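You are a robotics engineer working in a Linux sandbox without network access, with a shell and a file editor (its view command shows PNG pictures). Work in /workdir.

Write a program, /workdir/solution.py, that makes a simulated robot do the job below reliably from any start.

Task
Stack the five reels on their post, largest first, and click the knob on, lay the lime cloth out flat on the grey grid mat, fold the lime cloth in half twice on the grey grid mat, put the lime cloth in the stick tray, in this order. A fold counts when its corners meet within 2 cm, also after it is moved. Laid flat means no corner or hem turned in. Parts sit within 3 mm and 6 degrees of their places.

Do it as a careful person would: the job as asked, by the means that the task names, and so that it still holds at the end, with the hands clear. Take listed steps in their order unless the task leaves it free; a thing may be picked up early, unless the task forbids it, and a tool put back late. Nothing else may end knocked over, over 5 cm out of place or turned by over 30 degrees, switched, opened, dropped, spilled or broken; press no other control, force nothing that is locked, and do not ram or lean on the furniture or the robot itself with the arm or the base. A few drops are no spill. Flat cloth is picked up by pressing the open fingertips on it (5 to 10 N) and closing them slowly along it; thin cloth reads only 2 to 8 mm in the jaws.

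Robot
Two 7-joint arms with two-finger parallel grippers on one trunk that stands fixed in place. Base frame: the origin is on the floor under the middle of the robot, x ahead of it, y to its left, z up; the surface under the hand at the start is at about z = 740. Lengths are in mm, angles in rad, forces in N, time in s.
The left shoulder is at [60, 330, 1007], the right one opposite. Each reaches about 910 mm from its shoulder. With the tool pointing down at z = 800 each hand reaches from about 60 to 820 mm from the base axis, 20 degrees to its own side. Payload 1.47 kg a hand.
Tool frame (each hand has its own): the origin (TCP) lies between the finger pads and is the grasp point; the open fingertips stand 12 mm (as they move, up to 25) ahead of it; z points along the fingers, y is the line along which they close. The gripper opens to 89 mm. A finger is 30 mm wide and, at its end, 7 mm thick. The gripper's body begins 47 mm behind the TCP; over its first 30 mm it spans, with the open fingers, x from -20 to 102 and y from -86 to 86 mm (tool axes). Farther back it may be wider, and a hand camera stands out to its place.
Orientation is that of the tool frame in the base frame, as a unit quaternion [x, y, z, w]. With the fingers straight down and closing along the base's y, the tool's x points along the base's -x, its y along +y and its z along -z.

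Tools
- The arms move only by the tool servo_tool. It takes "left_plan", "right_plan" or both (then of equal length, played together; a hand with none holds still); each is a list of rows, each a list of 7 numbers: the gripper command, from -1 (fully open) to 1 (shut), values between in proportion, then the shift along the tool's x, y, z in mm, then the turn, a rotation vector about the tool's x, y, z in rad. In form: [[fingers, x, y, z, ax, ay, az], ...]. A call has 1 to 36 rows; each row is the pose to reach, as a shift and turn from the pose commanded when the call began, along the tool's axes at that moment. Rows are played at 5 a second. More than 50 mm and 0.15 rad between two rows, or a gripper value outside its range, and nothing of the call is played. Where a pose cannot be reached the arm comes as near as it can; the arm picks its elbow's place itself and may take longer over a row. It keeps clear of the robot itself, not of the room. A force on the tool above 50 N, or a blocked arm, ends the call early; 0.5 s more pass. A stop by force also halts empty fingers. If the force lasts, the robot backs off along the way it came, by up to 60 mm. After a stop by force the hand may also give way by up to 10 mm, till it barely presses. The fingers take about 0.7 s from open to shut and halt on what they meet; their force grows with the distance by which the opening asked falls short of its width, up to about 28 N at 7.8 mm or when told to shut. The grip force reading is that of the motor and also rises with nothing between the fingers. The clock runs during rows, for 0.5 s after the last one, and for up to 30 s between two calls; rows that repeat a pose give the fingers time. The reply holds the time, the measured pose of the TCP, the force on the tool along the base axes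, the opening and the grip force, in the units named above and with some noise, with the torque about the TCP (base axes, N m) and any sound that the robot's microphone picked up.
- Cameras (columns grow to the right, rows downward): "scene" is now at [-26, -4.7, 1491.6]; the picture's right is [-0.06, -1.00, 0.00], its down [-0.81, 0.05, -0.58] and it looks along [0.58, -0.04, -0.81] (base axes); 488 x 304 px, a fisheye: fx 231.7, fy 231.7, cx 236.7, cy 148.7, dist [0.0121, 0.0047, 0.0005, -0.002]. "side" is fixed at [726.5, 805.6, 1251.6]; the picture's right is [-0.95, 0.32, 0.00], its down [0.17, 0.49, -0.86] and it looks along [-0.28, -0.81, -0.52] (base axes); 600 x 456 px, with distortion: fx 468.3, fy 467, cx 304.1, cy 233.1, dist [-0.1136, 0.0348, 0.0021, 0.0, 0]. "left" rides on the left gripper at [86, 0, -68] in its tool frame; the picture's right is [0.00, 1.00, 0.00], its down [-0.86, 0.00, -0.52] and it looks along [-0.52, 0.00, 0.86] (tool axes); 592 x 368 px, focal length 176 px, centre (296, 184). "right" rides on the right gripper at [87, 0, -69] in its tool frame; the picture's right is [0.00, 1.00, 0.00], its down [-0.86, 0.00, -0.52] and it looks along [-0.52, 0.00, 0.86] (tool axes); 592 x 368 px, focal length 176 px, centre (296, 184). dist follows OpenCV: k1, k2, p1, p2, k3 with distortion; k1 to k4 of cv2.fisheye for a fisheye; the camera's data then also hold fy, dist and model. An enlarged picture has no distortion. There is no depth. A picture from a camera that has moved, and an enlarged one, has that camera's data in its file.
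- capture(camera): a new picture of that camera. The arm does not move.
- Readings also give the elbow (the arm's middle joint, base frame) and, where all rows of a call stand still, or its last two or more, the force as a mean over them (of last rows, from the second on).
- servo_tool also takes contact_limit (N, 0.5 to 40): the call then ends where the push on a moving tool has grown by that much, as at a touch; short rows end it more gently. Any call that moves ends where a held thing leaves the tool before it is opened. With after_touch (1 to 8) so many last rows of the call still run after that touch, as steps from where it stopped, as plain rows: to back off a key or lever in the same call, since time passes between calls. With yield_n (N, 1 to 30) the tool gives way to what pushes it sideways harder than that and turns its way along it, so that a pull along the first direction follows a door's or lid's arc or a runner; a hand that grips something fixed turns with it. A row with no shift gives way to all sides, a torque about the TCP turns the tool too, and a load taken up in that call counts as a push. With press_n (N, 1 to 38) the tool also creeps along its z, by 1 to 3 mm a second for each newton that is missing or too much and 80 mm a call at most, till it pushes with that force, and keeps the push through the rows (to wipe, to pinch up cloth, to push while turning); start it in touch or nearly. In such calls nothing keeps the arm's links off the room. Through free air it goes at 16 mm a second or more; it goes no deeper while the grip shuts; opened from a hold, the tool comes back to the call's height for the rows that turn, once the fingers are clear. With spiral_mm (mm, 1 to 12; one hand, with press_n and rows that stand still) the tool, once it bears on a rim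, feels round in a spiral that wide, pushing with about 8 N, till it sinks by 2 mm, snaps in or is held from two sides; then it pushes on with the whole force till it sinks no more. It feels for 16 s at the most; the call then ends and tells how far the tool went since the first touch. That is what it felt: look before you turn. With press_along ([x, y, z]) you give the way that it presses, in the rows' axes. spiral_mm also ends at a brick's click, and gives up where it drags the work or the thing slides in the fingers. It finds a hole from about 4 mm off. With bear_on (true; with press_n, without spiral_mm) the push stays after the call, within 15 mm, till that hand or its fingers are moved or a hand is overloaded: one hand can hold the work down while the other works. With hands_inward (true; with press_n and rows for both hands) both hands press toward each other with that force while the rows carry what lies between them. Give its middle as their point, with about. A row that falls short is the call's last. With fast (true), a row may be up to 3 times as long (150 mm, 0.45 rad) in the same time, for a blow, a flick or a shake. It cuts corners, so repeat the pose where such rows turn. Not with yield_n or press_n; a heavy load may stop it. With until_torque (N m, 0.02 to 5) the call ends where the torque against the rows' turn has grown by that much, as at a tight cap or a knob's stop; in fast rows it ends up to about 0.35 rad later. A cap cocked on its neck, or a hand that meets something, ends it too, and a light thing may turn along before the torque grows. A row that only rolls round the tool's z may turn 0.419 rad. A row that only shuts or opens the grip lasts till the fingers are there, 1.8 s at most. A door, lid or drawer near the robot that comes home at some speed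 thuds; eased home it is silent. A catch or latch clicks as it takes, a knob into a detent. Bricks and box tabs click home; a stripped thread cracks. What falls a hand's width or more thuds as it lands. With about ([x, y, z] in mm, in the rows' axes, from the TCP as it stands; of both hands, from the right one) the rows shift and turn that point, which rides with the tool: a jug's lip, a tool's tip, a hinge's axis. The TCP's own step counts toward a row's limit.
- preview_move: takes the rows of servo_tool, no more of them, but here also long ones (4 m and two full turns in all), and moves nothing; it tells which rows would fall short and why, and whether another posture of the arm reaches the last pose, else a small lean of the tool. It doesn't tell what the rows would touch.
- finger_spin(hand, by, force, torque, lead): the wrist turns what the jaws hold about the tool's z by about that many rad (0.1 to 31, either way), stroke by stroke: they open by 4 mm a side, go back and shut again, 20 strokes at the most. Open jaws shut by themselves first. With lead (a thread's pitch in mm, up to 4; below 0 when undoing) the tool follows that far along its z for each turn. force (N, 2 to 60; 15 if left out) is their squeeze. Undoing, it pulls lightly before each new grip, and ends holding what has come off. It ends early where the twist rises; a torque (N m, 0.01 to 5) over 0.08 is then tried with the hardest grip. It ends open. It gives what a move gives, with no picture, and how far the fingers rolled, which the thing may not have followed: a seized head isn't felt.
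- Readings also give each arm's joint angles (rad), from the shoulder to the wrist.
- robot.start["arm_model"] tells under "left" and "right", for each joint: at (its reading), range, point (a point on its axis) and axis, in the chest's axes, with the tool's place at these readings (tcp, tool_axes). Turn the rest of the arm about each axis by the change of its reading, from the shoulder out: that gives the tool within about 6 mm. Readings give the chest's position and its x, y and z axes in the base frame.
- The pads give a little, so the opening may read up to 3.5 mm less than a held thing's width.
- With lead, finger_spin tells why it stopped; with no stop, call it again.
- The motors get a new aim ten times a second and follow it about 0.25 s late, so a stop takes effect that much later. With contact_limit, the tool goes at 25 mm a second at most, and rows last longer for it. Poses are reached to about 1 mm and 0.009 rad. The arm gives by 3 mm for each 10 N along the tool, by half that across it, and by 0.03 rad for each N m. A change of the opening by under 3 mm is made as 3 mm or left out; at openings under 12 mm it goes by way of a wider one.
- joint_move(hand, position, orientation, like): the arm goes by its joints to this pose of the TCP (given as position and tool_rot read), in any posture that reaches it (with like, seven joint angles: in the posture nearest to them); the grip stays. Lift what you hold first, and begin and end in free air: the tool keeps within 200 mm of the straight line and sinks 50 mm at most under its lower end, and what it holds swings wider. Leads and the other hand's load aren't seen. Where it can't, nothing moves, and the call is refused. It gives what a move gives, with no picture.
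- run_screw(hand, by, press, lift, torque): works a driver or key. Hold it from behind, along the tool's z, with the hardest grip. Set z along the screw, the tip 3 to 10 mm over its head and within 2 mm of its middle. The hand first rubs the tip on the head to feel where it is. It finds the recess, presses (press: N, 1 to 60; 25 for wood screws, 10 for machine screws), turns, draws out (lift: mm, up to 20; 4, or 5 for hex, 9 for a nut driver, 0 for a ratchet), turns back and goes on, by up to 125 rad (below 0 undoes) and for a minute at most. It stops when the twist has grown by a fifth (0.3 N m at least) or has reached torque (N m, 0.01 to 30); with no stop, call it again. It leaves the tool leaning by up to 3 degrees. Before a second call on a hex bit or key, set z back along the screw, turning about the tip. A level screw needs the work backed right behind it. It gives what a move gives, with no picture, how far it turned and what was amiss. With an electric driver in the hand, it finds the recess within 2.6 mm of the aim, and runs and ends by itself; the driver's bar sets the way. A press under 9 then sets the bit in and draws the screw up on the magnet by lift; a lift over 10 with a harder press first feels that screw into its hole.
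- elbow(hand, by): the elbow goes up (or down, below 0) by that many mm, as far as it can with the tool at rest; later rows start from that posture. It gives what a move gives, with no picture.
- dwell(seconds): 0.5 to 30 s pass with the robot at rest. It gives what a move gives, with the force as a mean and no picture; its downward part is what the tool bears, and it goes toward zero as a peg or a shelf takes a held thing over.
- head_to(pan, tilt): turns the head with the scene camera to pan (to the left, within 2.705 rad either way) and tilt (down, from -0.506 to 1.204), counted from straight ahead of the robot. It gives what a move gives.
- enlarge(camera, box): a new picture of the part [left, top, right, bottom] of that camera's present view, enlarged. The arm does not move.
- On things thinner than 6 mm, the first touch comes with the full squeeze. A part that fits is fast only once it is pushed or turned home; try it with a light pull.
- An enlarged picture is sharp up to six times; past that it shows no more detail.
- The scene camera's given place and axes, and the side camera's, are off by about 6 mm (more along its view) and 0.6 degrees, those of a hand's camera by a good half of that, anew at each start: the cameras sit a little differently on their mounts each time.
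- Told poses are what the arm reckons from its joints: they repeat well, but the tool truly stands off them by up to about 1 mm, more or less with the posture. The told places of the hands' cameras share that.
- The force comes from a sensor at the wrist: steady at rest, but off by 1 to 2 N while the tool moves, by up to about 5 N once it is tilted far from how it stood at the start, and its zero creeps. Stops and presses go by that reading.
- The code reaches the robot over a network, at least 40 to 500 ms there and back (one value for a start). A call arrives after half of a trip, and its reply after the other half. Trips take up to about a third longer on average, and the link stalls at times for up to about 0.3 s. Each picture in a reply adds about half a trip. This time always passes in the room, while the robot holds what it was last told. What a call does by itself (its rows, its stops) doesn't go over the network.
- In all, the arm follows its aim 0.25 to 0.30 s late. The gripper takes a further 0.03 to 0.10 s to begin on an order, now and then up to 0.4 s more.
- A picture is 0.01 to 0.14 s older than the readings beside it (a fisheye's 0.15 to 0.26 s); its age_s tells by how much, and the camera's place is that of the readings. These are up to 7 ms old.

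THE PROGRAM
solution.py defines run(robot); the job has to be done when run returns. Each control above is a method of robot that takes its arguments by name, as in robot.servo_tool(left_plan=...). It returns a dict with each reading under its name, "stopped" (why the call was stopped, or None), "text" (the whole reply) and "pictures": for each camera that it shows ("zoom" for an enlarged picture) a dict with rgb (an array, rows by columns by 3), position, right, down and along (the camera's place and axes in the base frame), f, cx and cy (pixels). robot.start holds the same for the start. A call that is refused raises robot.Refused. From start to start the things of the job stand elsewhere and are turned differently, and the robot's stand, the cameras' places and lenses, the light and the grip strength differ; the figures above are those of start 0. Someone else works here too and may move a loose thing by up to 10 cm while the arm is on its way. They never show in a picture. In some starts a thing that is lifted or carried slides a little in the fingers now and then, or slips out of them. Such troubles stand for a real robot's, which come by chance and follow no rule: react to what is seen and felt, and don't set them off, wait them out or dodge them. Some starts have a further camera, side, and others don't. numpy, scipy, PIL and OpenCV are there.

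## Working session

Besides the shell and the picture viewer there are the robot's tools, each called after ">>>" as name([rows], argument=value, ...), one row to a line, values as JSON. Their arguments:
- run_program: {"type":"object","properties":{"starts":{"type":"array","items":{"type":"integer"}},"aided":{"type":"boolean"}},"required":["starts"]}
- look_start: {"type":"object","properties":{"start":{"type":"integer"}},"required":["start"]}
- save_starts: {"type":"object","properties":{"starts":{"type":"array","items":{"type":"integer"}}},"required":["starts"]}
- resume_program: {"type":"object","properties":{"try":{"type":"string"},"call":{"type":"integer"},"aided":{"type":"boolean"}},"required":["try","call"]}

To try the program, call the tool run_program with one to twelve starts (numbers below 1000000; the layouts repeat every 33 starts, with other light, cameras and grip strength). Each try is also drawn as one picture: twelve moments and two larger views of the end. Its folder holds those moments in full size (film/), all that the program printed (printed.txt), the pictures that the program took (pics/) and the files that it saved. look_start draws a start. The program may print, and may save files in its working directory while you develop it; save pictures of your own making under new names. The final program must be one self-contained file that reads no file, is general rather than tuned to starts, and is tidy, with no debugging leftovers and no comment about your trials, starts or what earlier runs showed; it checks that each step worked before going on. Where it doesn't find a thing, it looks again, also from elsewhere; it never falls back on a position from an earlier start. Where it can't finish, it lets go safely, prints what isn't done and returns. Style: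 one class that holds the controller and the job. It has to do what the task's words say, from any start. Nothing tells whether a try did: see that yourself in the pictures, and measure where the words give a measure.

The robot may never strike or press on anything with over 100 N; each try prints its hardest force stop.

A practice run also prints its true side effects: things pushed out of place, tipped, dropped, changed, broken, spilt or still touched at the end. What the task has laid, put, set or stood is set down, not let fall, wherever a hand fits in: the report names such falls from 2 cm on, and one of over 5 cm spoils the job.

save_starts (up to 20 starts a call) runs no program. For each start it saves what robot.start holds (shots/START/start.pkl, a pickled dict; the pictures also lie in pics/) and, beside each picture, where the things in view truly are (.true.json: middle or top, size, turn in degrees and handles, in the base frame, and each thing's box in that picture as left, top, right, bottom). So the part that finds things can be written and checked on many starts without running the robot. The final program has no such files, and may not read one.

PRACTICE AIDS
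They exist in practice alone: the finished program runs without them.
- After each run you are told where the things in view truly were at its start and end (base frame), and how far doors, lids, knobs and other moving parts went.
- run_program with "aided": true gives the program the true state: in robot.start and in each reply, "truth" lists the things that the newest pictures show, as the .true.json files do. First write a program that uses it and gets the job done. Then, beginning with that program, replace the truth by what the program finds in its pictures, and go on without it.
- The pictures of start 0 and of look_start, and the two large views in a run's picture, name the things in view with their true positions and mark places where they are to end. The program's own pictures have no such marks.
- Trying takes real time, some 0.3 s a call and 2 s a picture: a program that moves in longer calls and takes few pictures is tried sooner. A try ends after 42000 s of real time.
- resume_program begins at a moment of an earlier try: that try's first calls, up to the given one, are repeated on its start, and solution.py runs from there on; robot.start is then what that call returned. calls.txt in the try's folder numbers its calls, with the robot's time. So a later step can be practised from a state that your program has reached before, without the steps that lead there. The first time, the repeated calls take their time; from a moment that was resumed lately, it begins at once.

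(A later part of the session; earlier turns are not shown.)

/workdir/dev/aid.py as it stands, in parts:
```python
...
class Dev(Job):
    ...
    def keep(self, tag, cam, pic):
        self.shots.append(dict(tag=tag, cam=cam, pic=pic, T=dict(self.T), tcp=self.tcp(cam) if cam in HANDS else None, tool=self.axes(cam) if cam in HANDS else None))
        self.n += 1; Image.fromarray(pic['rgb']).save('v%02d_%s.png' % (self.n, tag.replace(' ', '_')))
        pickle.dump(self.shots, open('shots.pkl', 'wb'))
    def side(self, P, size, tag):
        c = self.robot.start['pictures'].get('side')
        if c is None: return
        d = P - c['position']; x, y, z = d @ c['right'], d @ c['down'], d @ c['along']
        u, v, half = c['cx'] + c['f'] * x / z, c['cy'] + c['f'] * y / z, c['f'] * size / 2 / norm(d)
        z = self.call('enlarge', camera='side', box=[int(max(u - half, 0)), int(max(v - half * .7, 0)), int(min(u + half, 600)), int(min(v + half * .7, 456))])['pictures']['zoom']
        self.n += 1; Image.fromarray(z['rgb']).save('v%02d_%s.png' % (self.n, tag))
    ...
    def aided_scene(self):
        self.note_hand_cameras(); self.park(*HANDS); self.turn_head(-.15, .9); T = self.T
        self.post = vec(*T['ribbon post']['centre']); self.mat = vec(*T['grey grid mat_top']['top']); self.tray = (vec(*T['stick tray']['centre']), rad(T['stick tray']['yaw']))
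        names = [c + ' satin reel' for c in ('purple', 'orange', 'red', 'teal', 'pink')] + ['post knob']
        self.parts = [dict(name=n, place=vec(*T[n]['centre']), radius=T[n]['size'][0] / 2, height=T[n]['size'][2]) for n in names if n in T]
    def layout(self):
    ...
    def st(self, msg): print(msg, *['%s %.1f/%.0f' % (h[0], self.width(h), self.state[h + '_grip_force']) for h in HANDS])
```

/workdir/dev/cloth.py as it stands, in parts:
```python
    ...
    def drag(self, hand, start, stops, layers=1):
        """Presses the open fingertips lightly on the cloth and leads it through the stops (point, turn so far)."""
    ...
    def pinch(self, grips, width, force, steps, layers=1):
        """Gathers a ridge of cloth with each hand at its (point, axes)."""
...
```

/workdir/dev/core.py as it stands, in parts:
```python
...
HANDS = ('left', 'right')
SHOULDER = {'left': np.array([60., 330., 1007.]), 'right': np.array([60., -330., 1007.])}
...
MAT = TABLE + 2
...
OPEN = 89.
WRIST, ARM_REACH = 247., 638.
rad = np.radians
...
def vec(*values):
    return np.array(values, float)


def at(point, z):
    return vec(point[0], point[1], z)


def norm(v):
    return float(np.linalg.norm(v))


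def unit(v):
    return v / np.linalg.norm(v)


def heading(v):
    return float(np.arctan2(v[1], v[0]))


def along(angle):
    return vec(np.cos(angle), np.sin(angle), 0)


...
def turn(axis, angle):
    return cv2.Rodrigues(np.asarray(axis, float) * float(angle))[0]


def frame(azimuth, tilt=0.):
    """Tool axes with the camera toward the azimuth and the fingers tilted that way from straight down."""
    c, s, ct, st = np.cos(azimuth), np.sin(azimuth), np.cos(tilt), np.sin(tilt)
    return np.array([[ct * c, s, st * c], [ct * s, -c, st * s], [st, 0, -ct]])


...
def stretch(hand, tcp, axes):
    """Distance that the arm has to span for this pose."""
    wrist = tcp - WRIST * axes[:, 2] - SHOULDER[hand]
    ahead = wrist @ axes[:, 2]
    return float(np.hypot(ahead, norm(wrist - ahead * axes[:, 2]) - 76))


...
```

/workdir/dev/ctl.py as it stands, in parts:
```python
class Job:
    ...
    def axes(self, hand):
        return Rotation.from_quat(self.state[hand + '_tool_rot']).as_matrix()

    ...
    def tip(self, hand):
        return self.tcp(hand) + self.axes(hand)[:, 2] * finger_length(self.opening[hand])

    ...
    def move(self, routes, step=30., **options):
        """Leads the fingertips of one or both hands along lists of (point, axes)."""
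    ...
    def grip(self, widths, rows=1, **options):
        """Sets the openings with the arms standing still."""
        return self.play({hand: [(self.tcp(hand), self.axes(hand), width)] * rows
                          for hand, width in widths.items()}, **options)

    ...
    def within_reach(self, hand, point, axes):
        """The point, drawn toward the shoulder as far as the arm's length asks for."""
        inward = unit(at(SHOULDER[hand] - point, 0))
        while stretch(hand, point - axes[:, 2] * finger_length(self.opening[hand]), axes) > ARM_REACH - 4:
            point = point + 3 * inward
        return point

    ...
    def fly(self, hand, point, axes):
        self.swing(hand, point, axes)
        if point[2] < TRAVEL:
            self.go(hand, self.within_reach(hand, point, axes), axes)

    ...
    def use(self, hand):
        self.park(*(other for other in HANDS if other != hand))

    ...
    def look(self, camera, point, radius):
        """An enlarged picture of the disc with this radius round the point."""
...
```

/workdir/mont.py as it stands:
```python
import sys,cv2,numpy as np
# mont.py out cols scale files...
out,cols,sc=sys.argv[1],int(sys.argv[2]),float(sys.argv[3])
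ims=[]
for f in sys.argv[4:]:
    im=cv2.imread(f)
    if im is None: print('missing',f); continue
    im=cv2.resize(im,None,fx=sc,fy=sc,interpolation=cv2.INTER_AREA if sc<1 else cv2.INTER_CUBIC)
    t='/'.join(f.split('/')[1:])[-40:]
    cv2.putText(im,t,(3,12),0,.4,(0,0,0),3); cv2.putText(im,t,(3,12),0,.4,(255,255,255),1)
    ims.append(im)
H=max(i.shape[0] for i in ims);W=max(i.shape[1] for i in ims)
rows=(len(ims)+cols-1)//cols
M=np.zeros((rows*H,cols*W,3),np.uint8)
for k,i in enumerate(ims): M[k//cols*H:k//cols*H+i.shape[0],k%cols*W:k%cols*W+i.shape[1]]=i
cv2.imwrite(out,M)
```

>>> run_program(starts=[3,5,11,21,1,23], aided=true)

```text
start 3: the program ran to its end; ended at 147 s after 82 calls; force stops 0; side effects: none; picture: runs/035_start3/film.png
truly, at the start (base frame, mm): ribbon post middle [318.0, 161.0, 794.0], turned -91.0 degrees; purple satin reel middle [535.0, -385.0, 748.0], turned 10.0 degrees; orange satin reel middle [374.0, -50.0, 748.0], turned -8.0 degrees; red satin reel middle [377.0, -178.0, 748.0], turned 31.0 degrees; teal satin reel middle [489.0, 247.0, 748.0], turned -4.0 degrees; pink satin reel middle [544.0, -313.0, 748.0], turned 133.0 degrees; post knob middle [877.0, -278.0, 750.0], turned -115.0 degrees; lime cloth middle [628.0, -20.0, 742.0], its own corners [[460.0, 125.0, 743.0], [483.0, -177.0, 743.0], [786.0, -159.0, 743.0], [763.0, 142.0, 745.0]], 100% lying open; grey grid mat top [635.0, -55.0, 742.0], turned 90.0 degrees; stick tray top [666.0, 278.0, 744.0], turned -92.0 degrees; stick tray middle [666.0, 278.0, 752.0], turned -92.0 degrees
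truly, at the end (base frame, mm): ribbon post middle [318.0, 161.0, 794.0], turned -91.0 degrees; purple satin reel middle [535.0, -385.0, 748.0], turned 10.0 degrees; orange satin reel middle [374.0, -50.0, 748.0], turned -8.0 degrees; red satin reel middle [377.0, -178.0, 748.0], turned 31.0 degrees; teal satin reel middle [489.0, 247.0, 748.0], turned -4.0 degrees; pink satin reel middle [544.0, -313.0, 748.0], turned 133.0 degrees; post knob middle [877.0, -278.0, 750.0], turned -115.0 degrees; lime cloth middle [549.0, -26.0, 747.0], its own corners [[631.0, 37.0, 744.0], [617.0, 46.0, 743.0], [630.0, 44.0, 743.0], [628.0, 24.0, 744.0]], 27% lying open; grey grid mat top [635.0, -55.0, 742.0], turned 90.0 degrees; stick tray top [666.0, 278.0, 744.0], turned -92.0 degrees; brown shipping carton right bottom flap middle [412.0, 785.0, 745.0], turned to -0.0 degrees (shut 90.0, open 0.0); red tape gun middle [466.0, 594.0, 769.0], turned 10.0 degrees; brown shipping carton back bottom flap middle [408.0, 820.0, 752.0], turned to 0.0 degrees (shut 90.0, open 0.0); stick tray middle [666.0, 278.0, 752.0], turned -92.0 degrees
truly, parts that move: brown shipping carton right bottom flap turns from 90 (shut) to 0 (open) degrees: -0 at the start, -0 to -0 on the way, -0 at the end; brown shipping carton back bottom flap turns from 90 (shut) to 0 (open) degrees: 0 at the start, 0 to 0 on the way, 0 at the end
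layout 3 (25, 0, 10, 0, 50)
start [[460, 125, 743], [483, -177, 743], [786, -159, 743], [763, 142, 745]] gap 432 top 745.0 1.0
squared [[729, -235, 743], [809, 51, 743], [519, 138, 743], [444, -152, 745]] gap 428 top 748.0 1.0
pitch 0
shut l 2.0/28 r 2.0/28
up l 2.0/28 r 2.0/28
up [[667, -222, 763], [752, 69, 762], [750, 73, 756], [651, -207, 762]] gap 307 top 906.0 0.13
down [[590, -193, 744], [663, 101, 744], [665, 104, 743], [585, -188, 743]] gap 306 top 763.0 0.51
fold1 [[590, -194, 744], [663, 101, 744], [665, 104, 743], [585, -188, 743]] gap 307 top 757.0 0.53
TOP LONGER L -1 R 6 lateral -3 -5
turned [[775, 50, 744], [472, 51, 744], [468, 52, 743], [770, 44, 743]] gap 307 top 757.0 0.53
shut l 2.8/28 r 8.0/11
up l 2.8/28 r 2.4/28
up [[716, 31, 759], [692, 44, 758], [700, 48, 752], [698, 18, 760]] gap 31 top 906.0 0.09
down [[632, 37, 744], [617, 46, 743], [629, 44, 743], [628, 24, 744]] gap 25 top 770.0 0.25
fold2 [[631, 37, 744], [617, 46, 743], [630, 44, 743], [628, 24, 744]] gap 25 top 768.0 0.27
REL [[5, -1], [-10, 8], [3, 6], [2, -14]] 386

start 5: the program ran to its end; ended at 169 s after 82 calls; force stops 0; side effects: none; picture: runs/035_start5/film.png
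truly, at the start (base frame, mm): ribbon post middle [408.0, 219.0, 794.0], turned 77.0 degrees; purple satin reel middle [378.0, -79.0, 748.0], turned 126.0 degrees; orange satin reel middle [379.0, 120.0, 748.0], turned 167.0 degrees; red satin reel middle [580.0, -289.0, 748.0], turned 105.0 degrees; teal satin reel middle [470.0, 330.0, 748.0], turned 160.0 degrees; pink satin reel middle [663.0, -311.0, 748.0], turned -3.0 degrees; post knob middle [464.0, -327.0, 750.0], turned -172.0 degrees; lime cloth middle [646.0, -69.0, 742.0], its own corners [[439.0, 11.0, 743.0], [563.0, -265.0, 741.0], [842.0, -146.0, 742.0], [719.0, 129.0, 745.0]], 100% lying open; grey grid mat top [635.0, -55.0, 742.0], turned 90.0 degrees; stick tray top [662.0, 279.0, 744.0], turned -95.0 degrees; stick tray middle [662.0, 279.0, 752.0], turned -95.0 degrees; red tape gun middle [466.0, 594.0, 769.0], turned 10.0 degrees; shipping label middle [702.0, 575.0, 815.0], turned -90.0 degrees
truly, at the end (base frame, mm): ribbon post middle [408.0, 219.0, 794.0], turned 77.0 degrees; purple satin reel middle [365.0, -79.0, 748.0], turned 125.0 degrees; orange satin reel middle [379.0, 120.0, 748.0], turned 167.0 degrees; red satin reel middle [580.0, -289.0, 748.0], turned 105.0 degrees; teal satin reel middle [470.0, 330.0, 748.0], turned 160.0 degrees; pink satin reel middle [663.0, -311.0, 748.0], turned -3.0 degrees; post knob middle [464.0, -327.0, 750.0], turned -172.0 degrees; lime cloth middle [550.0, -19.0, 746.0], its own corners [[625.0, 54.0, 746.0], [605.0, 62.0, 743.0], [613.0, 65.0, 744.0], [628.0, 39.0, 743.0]], 28% lying open; grey grid mat top [635.0, -55.0, 742.0], turned 90.0 degrees; stick tray top [662.0, 279.0, 744.0], turned -95.0 degrees; brown shipping carton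 right bottom flap middle [412.0, 785.0, 745.0], turned to -0.0 degrees (shut 90.0, open 0.0); red tape gun middle [466.0, 594.0, 769.0], turned 10.0 degrees; brown shipping carton back bottom flap middle [408.0, 820.0, 752.0], turned to 0.0 degrees (shut 90.0, open 0.0); stick tray middle [662.0, 279.0, 752.0], turned -95.0 degrees
truly, parts that move: brown shipping carton right bottom flap turns from 90 (shut) to 0 (open) degrees: -0 at the start, -0 to -0 on the way, -0 at the end; brown shipping carton back bottom flap turns from 90 (shut) to 0 (open) degrees: 0 at the start, 0 to 0 on the way, 0 at the end
layout 5 (50, 0, 10, -2, 50)
start [[439, 11, 743], [563, -265, 741], [842, -146, 742], [719, 129, 745]] gap 433 top 745.0 1.0
squared [[753, -214, 743], [794, 80, 743], [498, 131, 743], [455, -169, 745]] gap 429 top 745.0 1.0
pitch 0
shut l 2.4/7 r 2.4/5
up l 2.0/7 r 2.4/5
up [[681, -210, 761], [729, 89, 759], [713, 95, 753], [667, -200, 763]] gap 307 top 905.0 0.11
down [[607, -196, 744], [650, 104, 744], [653, 108, 743], [603, -191, 743]] gap 307 top 759.0 0.53
fold1 [[607, -196, 744], [650, 105, 744], [653, 108, 743], [603, -191, 743]] gap 307 top 756.0 0.54
TOP LONGER L -3 R 5 lateral -3 -4
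turned [[775, 53, 744], [472, 50, 744], [468, 51, 743], [771, 48, 743]] gap 307 top 757.0 0.52
shut l 5.6/6 r 4.8/7
up l 2.8/28 r 3.6/3
up [[739, 47, 768], [684, 63, 776], [703, 71, 779], [723, 35, 761]] gap 58 top 910.0 0.1
down [[624, 54, 746], [605, 62, 743], [612, 66, 744], [627, 39, 743]] gap 32 top 769.0 0.26
fold2 [[625, 54, 746], [605, 62, 743], [613, 65, 744], [628, 39, 743]] gap 33 top 763.0 0.28
REL [[7, -1], [-13, 7], [-5, 10], [10, -16]] 491

start 11: the program ran to its end; ended at 148 s after 82 calls; force stops 0; side effects: none; picture: runs/035_start11/film.png
truly, at the start (base frame, mm): ribbon post middle [400.0, -76.0, 794.0], turned -130.0 degrees; purple satin reel middle [562.0, -356.0, 748.0], turned -89.0 degrees; orange satin reel middle [384.0, 322.0, 748.0], turned -166.0 degrees; red satin reel middle [415.0, -263.0, 748.0], turned 116.0 degrees; teal satin reel middle [472.0, 186.0, 748.0], turned -130.0 degrees; pink satin reel middle [523.0, -429.0, 748.0], turned 137.0 degrees; post knob middle [574.0, -419.0, 750.0], turned -97.0 degrees; lime cloth middle [633.0, -75.0, 742.0], its own corners [[457.0, 61.0, 743.0], [497.0, -239.0, 743.0], [799.0, -205.0, 743.0], [759.0, 94.0, 745.0]], 100% lying open; grey grid mat top [635.0, -55.0, 742.0], turned 90.0 degrees; stick tray top [666.0, 280.0, 744.0], turned -87.0 degrees; stick tray middle [666.0, 280.0, 752.0], turned -87.0 degrees
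truly, at the end (base frame, mm): ribbon post middle [393.0, -80.0, 794.0], turned -135.0 degrees; purple satin reel middle [562.0, -356.0, 748.0], turned -89.0 degrees; orange satin reel middle [384.0, 322.0, 748.0], turned -166.0 degrees; red satin reel middle [415.0, -263.0, 748.0], turned 116.0 degrees; teal satin reel middle [472.0, 186.0, 748.0], turned -130.0 degrees; pink satin reel middle [523.0, -429.0, 748.0], turned 137.0 degrees; post knob middle [574.0, -419.0, 750.0], turned -97.0 degrees; lime cloth middle [547.0, -21.0, 748.0], its own corners [[630.0, 13.0, 747.0], [613.0, 42.0, 743.0], [646.0, 30.0, 743.0], [621.0, 43.0, 744.0]], 28% lying open; grey grid mat top [635.0, -55.0, 742.0], turned 90.0 degrees; stick tray top [666.0, 280.0, 744.0], turned -87.0 degrees; brown shipping carton right bottom flap middle [412.0, 785.0, 745.0], turned to -0.0 degrees (shut 90.0, open 0.0); red tape gun middle [466.0, 594.0, 769.0], turned 10.0 degrees; brown shipping carton back bottom flap middle [408.0, 820.0, 752.0], turned to 0.0 degrees (shut 90.0, open 0.0); stick tray middle [666.0, 280.0, 752.0], turned -87.0 degrees
truly, parts that move: brown shipping carton right bottom flap turns from 90 (shut) to 0 (open) degrees: -0 at the start, -0 to -0 on the way, -0 at the end; brown shipping carton back bottom flap turns from 90 (shut) to 0 (open) degrees: 0 at the start, 0 to 0 on the way, 0 at the end
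layout 11 (25, 15, 10, 0, 56)
start [[457, 61, 743], [497, -239, 743], [799, -205, 743], [759, 94, 745]] gap 433 top 745.0 1.0
squared [[760, -200, 743], [795, 82, 743], [497, 134, 743], [458, -166, 745]] gap 425 top 756.0 1.0
pitch 0
shut l 1.9/28 r 1.9/28
up l 1.9/28 r 1.9/27
up [[663, -203, 773], [723, 93, 764], [713, 99, 756], [660, -198, 768]] gap 307 top 906.0 0.12
down [[598, -195, 744], [648, 105, 744], [648, 111, 743], [601, -188, 743]] gap 310 top 765.0 0.51
fold1 [[599, -195, 744], [648, 105, 744], [648, 111, 743], [602, -188, 743]] gap 310 top 760.0 0.53
TOP LONGER L 1 R -2 lateral -6 -7
turned [[776, 48, 744], [474, 52, 744], [467, 51, 743], [770, 49, 743]] gap 309 top 759.0 0.52
shut l 4.2/4 r 6.1/9
up l 2.3/28 r 2.3/28
up [[752, 5, 771], [684, 38, 756], [675, 31, 743], [711, 43, 768]] gap 86 top 903.0 0.12
down [[633, 18, 747], [613, 47, 743], [647, 38, 743], [620, 48, 744]] gap 35 top 776.0 0.26
fold2 [[630, 13, 747], [613, 42, 743], [646, 30, 743], [621, 43, 744]] gap 35 top 775.0 0.28
REL [[3, -19], [-15, 10], [19, -2], [-7, 11]] 358

start 21: the program ran to its end; ended at 155 s after 82 calls; force stops 0; side effects: none; picture: runs/035_start21/film.png
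truly, at the start (base frame, mm): ribbon post middle [347.0, 21.0, 794.0], turned 173.0 degrees; purple satin reel middle [508.0, -354.0, 748.0], turned 118.0 degrees; orange satin reel middle [338.0, 195.0, 748.0], turned -85.0 degrees; red satin reel middle [355.0, -192.0, 748.0], turned 7.0 degrees; teal satin reel middle [517.0, 346.0, 748.0], turned 27.0 degrees; pink satin reel middle [639.0, -334.0, 748.0], turned -146.0 degrees; post knob middle [577.0, -296.0, 750.0], turned 92.0 degrees; lime cloth middle [607.0, -84.0, 742.0], its own corners [[404.0, 4.0, 741.0], [516.0, -277.0, 741.0], [800.0, -170.0, 743.0], [688.0, 110.0, 745.0]], 100% lying open; grey grid mat top [635.0, -55.0, 742.0], turned 90.0 degrees; stick tray top [736.0, 294.0, 744.0], turned -91.0 degrees; stick tray middle [736.0, 294.0, 752.0], turned -91.0 degrees
truly, at the end (base frame, mm): ribbon post middle [347.0, 21.0, 794.0], turned 173.0 degrees; purple satin reel middle [508.0, -354.0, 748.0], turned 118.0 degrees; orange satin reel middle [338.0, 195.0, 748.0], turned -85.0 degrees; red satin reel middle [355.0, -192.0, 748.0], turned 7.0 degrees; teal satin reel middle [517.0, 346.0, 748.0], turned 27.0 degrees; pink satin reel middle [639.0, -334.0, 748.0], turned -146.0 degrees; post knob middle [577.0, -296.0, 750.0], turned 92.0 degrees; lime cloth middle [546.0, -15.0, 749.0], its own corners [[630.0, 23.0, 745.0], [567.0, 70.0, 743.0], [625.0, 73.0, 743.0], [645.0, 27.0, 743.0]], 30% lying open; grey grid mat top [635.0, -55.0, 742.0], turned 90.0 degrees; stick tray top [736.0, 294.0, 744.0], turned -91.0 degrees; brown shipping carton right bottom flap middle [412.0, 785.0, 745.0], turned to -0.0 degrees (shut 90.0, open 0.0); red tape gun middle [466.0, 594.0, 769.0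], turned 10.0 degrees; brown shipping carton back bottom flap middle [408.0, 820.0, 752.0], turned to 0.0 degrees (shut 90.0, open 0.0)
truly, parts that move: brown shipping carton right bottom flap turns from 90 (shut) to 0 (open) degrees: -0 at the start, -0 to -0 on the way, -0 at the end; brown shipping carton back bottom flap turns from 90 (shut) to 0 (open) degrees: 0 at the start, 0 to 0 on the way, 0 at the end
layout 21 (50, 15, 10, -2, 56)
start [[404, 4, 741], [516, -277, 741], [800, -170, 743], [688, 110, 745]] gap 433 top 745.0 1.0
squared [[770, -193, 743], [803, 1, 743], [533, 132, 743], [468, -164, 745]] gap 402 top 771.0 0.89
pitch 0
shut l 3.1/3 r 4.4/5
up l 2.1/26 r 1.7/27
up [[691, -217, 776], [731, 56, 775], [714, 100, 763], [653, -186, 750]] gap 318 top 909.0 0.18
down [[587, -178, 745], [639, 86, 744], [658, 120, 743], [596, -174, 743]] gap 306 top 774.0 0.51
fold1 [[593, -176, 743], [633, 92, 744], [649, 127, 743], [602, -171, 743]] gap 308 top 771.0 0.52
TOP LONGER L -10 R -8 lateral -37 -6
turned [[770, 31, 744], [500, 53, 744], [467, 64, 743], [768, 36, 743]] gap 305 top 766.0 0.53
shut l 2.7/26 r 4.4/5
up l 2.1/26 r 3.6/3
up [[738, 9, 765], [698, 48, 807], [709, 65, 764], [714, 21, 746]] gap 70 top 907.0 0.12
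down [[634, 28, 745], [564, 71, 743], [622, 80, 743], [646, 37, 743]] gap 89 top 781.0 0.27
fold2 [[630, 23, 745], [567, 70, 743], [625, 73, 743], [645, 27, 743]] gap 89 top 774.0 0.3
REL [[15, -24], [-51, 17], [6, 25], [30, -19]] 433

start 1: the program ran to its end; ended at 158 s after 82 calls; force stops 0; side effects: none; picture: runs/035_start1/film.png
truly, at the start (base frame, mm): ribbon post middle [320.0, 19.0, 794.0], turned 80.0 degrees; purple satin reel middle [489.0, -420.0, 748.0], turned 21.0 degrees; orange satin reel middle [509.0, 211.0, 748.0], turned 13.0 degrees; red satin reel middle [342.0, -217.0, 748.0], turned -124.0 degrees; teal satin reel middle [457.0, 135.0, 748.0], turned -86.0 degrees; pink satin reel middle [877.0, -324.0, 748.0], turned -176.0 degrees; post knob middle [602.0, -418.0, 750.0], turned 140.0 degrees; lime cloth middle [573.0, -147.0, 742.0], its own corners [[381.0, -36.0, 741.0], [460.0, -327.0, 743.0], [755.0, -254.0, 743.0], [676.0, 38.0, 745.0]], 100% lying open; grey grid mat top [635.0, -155.0, 742.0], turned 90.0 degrees; stick tray top [695.0, 172.0, 744.0], turned -92.0 degrees; stick tray middle [695.0, 172.0, 752.0], turned -92.0 degrees; red tape gun middle [466.0, 494.0, 769.0], turned 10.0 degrees
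truly, at the end (base frame, mm): ribbon post middle [320.0, 19.0, 794.0], turned 80.0 degrees; purple satin reel middle [489.0, -420.0, 748.0], turned 21.0 degrees; orange satin reel middle [509.0, 211.0, 748.0], turned 13.0 degrees; red satin reel middle [342.0, -217.0, 748.0], turned -124.0 degrees; teal satin reel middle [457.0, 135.0, 748.0], turned -86.0 degrees; pink satin reel middle [877.0, -324.0, 748.0], turned -176.0 degrees; post knob middle [602.0, -418.0, 750.0], turned 140.0 degrees; lime cloth middle [566.0, -92.0, 748.0], its own corners [[639.0, -12.0, 743.0], [614.0, 12.0, 743.0], [626.0, -91.0, 743.0], [671.0, -116.0, 761.0]], 32% lying open; grey grid mat top [635.0, -155.0, 742.0], turned 90.0 degrees; stick tray top [695.0, 172.0, 744.0], turned -92.0 degrees; brown shipping carton back bottom flap middle [408.0, 720.0, 752.0], turned to 0.0 degrees (shut 90.0, open 0.0); brown shipping carton right bottom flap middle [412.0, 685.0, 745.0], turned to -0.0 degrees (shut 90.0, open 0.0); stick tray middle [695.0, 172.0, 752.0], turned -92.0 degrees; red tape gun middle [466.0, 494.0, 769.0], turned 10.0 degrees; brown shipping carton back wall middle [502.0, 720.0, 752.0], turned to 178.0 degrees (shut 90.0, open 0.0)
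truly, parts that move: brown shipping carton back bottom flap turns from 90 (shut) to 0 (open) degrees: 0 at the start, 0 to 0 on the way, 0 at the end; brown shipping carton right bottom flap turns from 90 (shut) to 0 (open) degrees: -0 at the start, -0 to -0 on the way, -0 at the end; brown shipping carton back wall turns from 90 (shut) to 0 (open) degrees: 178 at the start, 178 to 178 on the way, 178 at the end
layout 1 (38, 0, 6, 0, 50)
start [[381, -36, 741], [460, -327, 743], [755, -254, 743], [676, 38, 745]] gap 433 top 745.0 1.0
squared [[751, -305, 743], [796, -22, 743], [499, 38, 743], [452, -261, 745]] gap 426 top 755.0 1.0
pitch 0
shut l 2.5/3 r 2.5/5
up l 2.5/3 r 2.5/5
up [[675, -304, 761], [728, -6, 760], [708, 1, 756], [675, -295, 761]] gap 307 top 905.0 0.14
down [[605, -289, 744], [650, 11, 744], [652, 15, 743], [599, -282, 743]] gap 308 top 762.0 0.52
fold1 [[605, -289, 744], [651, 11, 744], [652, 15, 743], [599, -282, 743]] gap 308 top 756.0 0.53
TOP LONGER L -0 R 7 lateral -4 -6
turned [[777, -8, 744], [474, 4, 744], [470, 5, 743], [771, -15, 743]] gap 307 top 757.0 0.53
shut l 10.4/25 r 4.3/6
up l 10.1/23 r 4.0/4
up [[708, -20, 754], [707, -4, 767], [636, -105, 743], [722, -102, 743]] gap 126 top 908.0 0.12
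down [[637, -12, 743], [614, 12, 743], [626, -91, 743], [669, -115, 762]] gap 140 top 774.0 0.32
fold2 [[639, -12, 743], [614, 12, 743], [626, -91, 743], [671, -116, 761]] gap 141 top 774.0 0.32
REL [[-1, 40], [-27, 62], [-9, -40], [37, -62]] 422

start 23: the program ran to its end; ended at 149 s after 82 calls; force stops 0; side effects: none; picture: runs/035_start23/film.png
truly, at the start (base frame, mm): ribbon post middle [498.0, 167.0, 794.0], turned 51.0 degrees; purple satin reel middle [648.0, -529.0, 748.0], turned -128.0 degrees; orange satin reel middle [436.0, -114.0, 749.0], turned -13.0 degrees; red satin reel middle [330.0, -198.0, 748.0], turned 79.0 degrees; teal satin reel middle [410.0, 65.0, 748.0], turned 4.0 degrees; pink satin reel middle [701.0, -427.0, 748.0], turned -45.0 degrees; post knob middle [373.0, -319.0, 750.0], turned 112.0 degrees; lime cloth middle [638.0, -185.0, 742.0], its own corners [[454.0, -62.0, 743.0], [515.0, -358.0, 741.0], [812.0, -303.0, 743.0], [752.0, -7.0, 745.0]], 100% lying open; grey grid mat top [635.0, -155.0, 742.0], turned 90.0 degrees; stick tray top [689.0, 183.0, 744.0], turned -90.0 degrees; stick tray middle [689.0, 183.0, 752.0], turned -90.0 degrees
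truly, at the end (base frame, mm): ribbon post middle [498.0, 167.0, 794.0], turned 51.0 degrees; purple satin reel middle [648.0, -529.0, 748.0], turned -128.0 degrees; orange satin reel middle [427.0, -113.0, 749.0], turned -16.0 degrees; red satin reel middle [330.0, -198.0, 748.0], turned 79.0 degrees; teal satin reel middle [410.0, 65.0, 748.0], turned 4.0 degrees; pink satin reel middle [701.0, -427.0, 748.0], turned -45.0 degrees; post knob middle [373.0, -319.0, 750.0], turned 112.0 degrees; lime cloth middle [553.0, -75.0, 747.0], its own corners [[629.0, -4.0, 744.0], [614.0, 0.0, 743.0], [624.0, 2.0, 744.0], [640.0, -27.0, 743.0]], 27% lying open; grey grid mat top [635.0, -155.0, 742.0], turned 90.0 degrees; stick tray top [689.0, 183.0, 744.0], turned -90.0 degrees; brown shipping carton back bottom flap middle [408.0, 720.0, 752.0], turned to 0.0 degrees (shut 90.0, open 0.0); brown shipping carton right bottom flap middle [412.0, 685.0, 745.0], turned to -0.0 degrees (shut 90.0, open 0.0); stick tray middle [689.0, 183.0, 752.0], turned -90.0 degrees; red tape gun middle [466.0, 494.0, 769.0], turned 10.0 degrees; brown shipping carton back wall middle [502.0, 720.0, 752.0], turned to 178.0 degrees (shut 90.0, open 0.0)
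truly, parts that move: brown shipping carton back bottom flap turns from 90 (shut) to 0 (open) degrees: 0 at the start, 0 to 0 on the way, 0 at the end; brown shipping carton right bottom flap turns from 90 (shut) to 0 (open) degrees: -0 at the start, -0 to -0 on the way, -0 at the end; brown shipping carton back wall turns from 90 (shut) to 0 (open) degrees: 178 at the start, 178 to 178 on the way, 178 at the end
layout 23 (38, 8, 6, -2, 50)
start [[454, -62, 743], [515, -358, 741], [812, -303, 743], [752, -7, 745]] gap 432 top 745.0 1.0
squared [[746, -321, 743], [799, -32, 743], [506, 34, 743], [449, -263, 745]] gap 429 top 745.0 1.0
pitch 0
shut l 2.4/4 r 2.4/4
up l 2.4/3 r 2.4/4
up [[678, -316, 762], [735, -19, 760], [719, -12, 754], [664, -305, 764]] gap 307 top 905.0 0.13
down [[601, -296, 744], [654, 2, 744], [657, 6, 743], [596, -291, 743]] gap 307 top 762.0 0.53
fold1 [[601, -296, 744], [654, 2, 744], [657, 6, 743], [596, -291, 743]] gap 307 top 757.0 0.54
TOP LONGER L -2 R 6 lateral -4 -4
turned [[776, -4, 744], [472, 0, 744], [468, 2, 743], [771, -9, 743]] gap 308 top 757.0 0.53
shut l 2.0/28 r 2.4/28
up l 2.0/28 r 2.4/28
up [[730, -5, 772], [690, -8, 760], [704, 0, 763], [723, -28, 755]] gap 42 top 908.0 0.09
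down [[627, -5, 744], [613, 1, 743], [623, 3, 744], [640, -26, 743]] gap 38 top 768.0 0.27
fold2 [[629, -4, 744], [614, 0, 743], [624, 2, 744], [640, -27, 743]] gap 37 top 770.0 0.27
REL [[2, 3], [-13, 7], [-3, 9], [14, -19]] 378
```

```bash
cd /workdir
ls runs/035_start3; python3 mont.py pics/m.png 3 .72 runs/035_start3/v0[2-8]*.png runs/035_start23/v0[6-8]*.png runs/035_start21/v02*.png runs/035_start11/v02*.png runs/035_start1/v06*.png runs/035_start5/v0[78]*.png
```

```text
calls.txt
film
film.png
pics
printed.txt
shots.pkl
solution.py
v01_start.png
v02_squared.png
v03_f1down.png
v04_strip.png
v05_turned.png
v06_shut2.png
v07_f2down.png
v08_pack.png
```

View /workdir/pics/m.png

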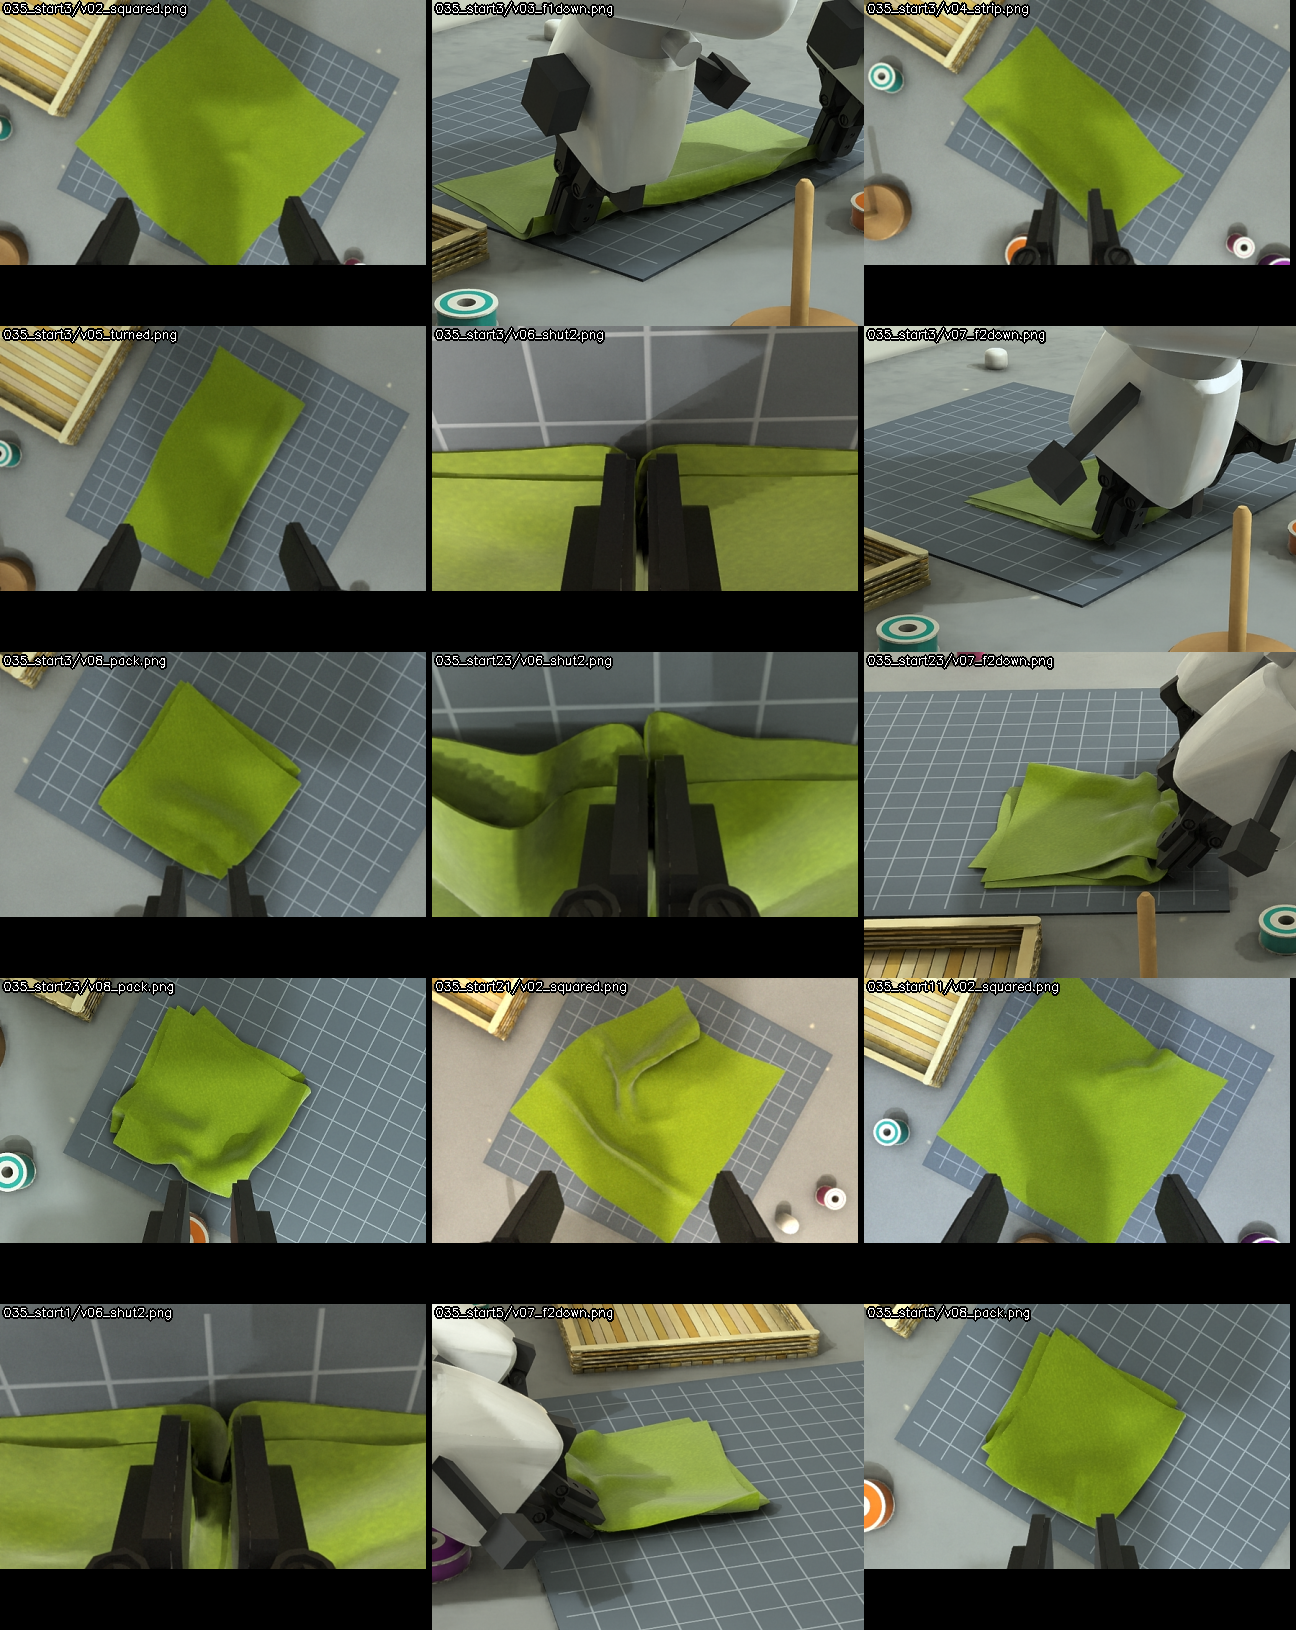

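```bash
cd /workdir
cat > dev/e23.py <<'E'
def cloth_axes(C):
    ex = unit(at(C[3] + C[2] - C[0] - C[1], 0)); return ex, np.cross(Z, ex), heading(ex)
def lay(j, d, hem, H, lean, stroke, tag, zs=9):
    """d: lay direction; hem: where along d (from the pinch) the hems end"""
    ey = np.cross(Z, d); P = {h: j.tip(h) for h in HANDS}; R = {h: j.axes(h) for h in HANDS}
    def way(*pts, step=12): j.move({h: [(at(P[h] + d * s, MAT + z), turn(ey, rad(t)) @ R[h]) for s, z, t in pts] for h in HANDS}, step)
    way((0, 60, 0), (0, H - 10, lean / 2), (0, H + 25, lean), (hem - 55, H + 22, lean))
    if tag == 'f2': j.st('up'); C = j.C(); print('up', ((C - at(C.mean(0), 0) - MAT * Z)).round().astype(int).tolist()); j.side((j.tip('left') + j.tip('right')) / 2 - Z * 70, 330, tag + 'up')
    way((hem - 35, H + 8, lean), (hem + 25, H - 15, lean), (hem + 65, H - 50, lean), (hem + H - 15, 28, lean), (hem + H + 15, zs, lean))
    j.grip(dict.fromkeys(HANDS, 18))
    j.move({h: [(j.tip(h) + d * stroke, j.axes(h)), (j.tip(h) + d * stroke - j.axes(h)[:, 2] * 50, j.axes(h))] for h in HANDS}, 15)
def over(j, hand, c, tag, r=190, az=None):
    az = heading(c - SHOULDER[hand]) if az is None else az; R = frame(az, rad(30)); j.use(hand); j.grip({hand: OPEN})
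    j.fly(hand, at(c, MAT + 170) - along(az) * 30, R); j.keep(tag, hand, j.look(hand, at(c, MAT), r))
def fold1(j, stroke):
    mat = j.mat; C = j.C(); ex, ey, a = cloth_axes(C)
    j.drag('right', j.within_reach('right', at(C.mean(0), MAT), frame(0)), [(mat + vec(-15, 15, 0), -a)])
    over(j, 'right', mat + vec(-15, 15, 0), 'squared', az=0)
    C = j.C(fresh=0); ex, ey, a = cloth_axes(C)
    P = {'left': (C[0] + C[3]) / 2 - ey * 28, 'right': (C[1] + C[2]) / 2 + ey * 24 - ex * 2}
    hem = mat[0] - 140 - C.mean(0)[0]
    for pitch in range(0, 40, 2):
        Rl = frame(a - np.pi / 2, rad(pitch)); Rs = turn(ey, rad(15)) @ Rl
        if stretch('left', at(P['left'] + ex * (hem + 165), MAT + 9) - Rs[:, 2] * 24, Rs) < ARM_REACH - 2: break
    j.pinch({'right': (P['right'], frame(a - np.pi / 2)), 'left': (P['left'], Rl)}, 40, 7, 4)
    lay(j, ex, hem, 136, 15, stroke, 'f1', 8)
    C = j.C(); ey = unit(at(C[0] + C[3] - C[1] - C[2], 0)); ex = np.cross(ey, Z); a = heading(ex); c = C.mean(0) + ex * 72
    print('F1 pitch', pitch, 'TOP LONGER L %.0f R %.0f' % ((C[3] - C[0]) @ ex, (C[2] - C[1]) @ ex), 'lateral %.0f %.0f' % ((C[0] - C[3]) @ ey, (C[1] - C[2]) @ ey))
    goal = vec(mat[0] - 15, min(mat[1] + 85, -20), 0)
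    j.drag('right', c, [(mat, 0), (mat, np.pi / 2 - a), (goal, np.pi / 2 - a)], 2)
    over(j, 'right', goal, 'turned', az=np.pi / 2)
def fold2(j, mode, tube, bias, stroke, W2=50):
    C = j.C(); ex = unit(at(C[1] + C[2] - C[0] - C[3], 0)); ey = np.cross(Z, ex); a = heading(ex)
    print('pre', ((C - C.mean(0)) @ np.c_[ex, ey]).round().astype(int).tolist())
    hem = (C[2] + C[3]) / 2 - ey * 6
    R = {'left': frame(a + np.pi / 2, rad(-10)), 'right': frame(a - np.pi / 2, rad(-10 if mode == 'A' else 3))}
    P = {'right': hem + ey * (15 if mode == 'A' else -7), 'left': C.mean(0) + ey * tube + ex * bias}
    j.pinch({h: (P[h], R[h]) for h in ('right', 'left')}, W2, 8, 6, 2); j.st('shut')
    j.keep('shut2', 'right', j.look('right', j.tip('right'), 50))
    lay(j, -ex, -25, 161 - W2 / 2, 30, stroke, 'f2', 10)
    C = j.C(); over(j, 'right', C.mean(0) - ex * 75 + ey * 75, 'pack', 130, 0); C = j.C(fresh=0)
    print('REL', ((C - C.mean(0)) @ np.c_[ex, ey]).round().astype(int).tolist(), 'GAP %.0f' % max(norm(p - q) for p in C for q in C), round(time.time() - j.t0))
def run(robot):
    j = Dev(robot); j.aided_scene(); par = PAR[j.layout()]; print('layout', j.layout(), par)
    fold1(j, par[0]); fold2(j, *par[1:])
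PAR = {3: (0, 'A', 128, 0, 0), 7: (12, 'B', 128, 0, 0), 8: (12, 'A', 112, 0, 20), 12: (20, 'B', 112, 0, 20), 24: (12, 'B', 142, 0, 0), 0: (20, 'A', 142, 0, 20)}
E
cat dev/core.py dev/ctl.py dev/cloth.py dev/aid.py dev/e23.py > solution.py; python3 -c "import solution"
```

```text
(no output)
```

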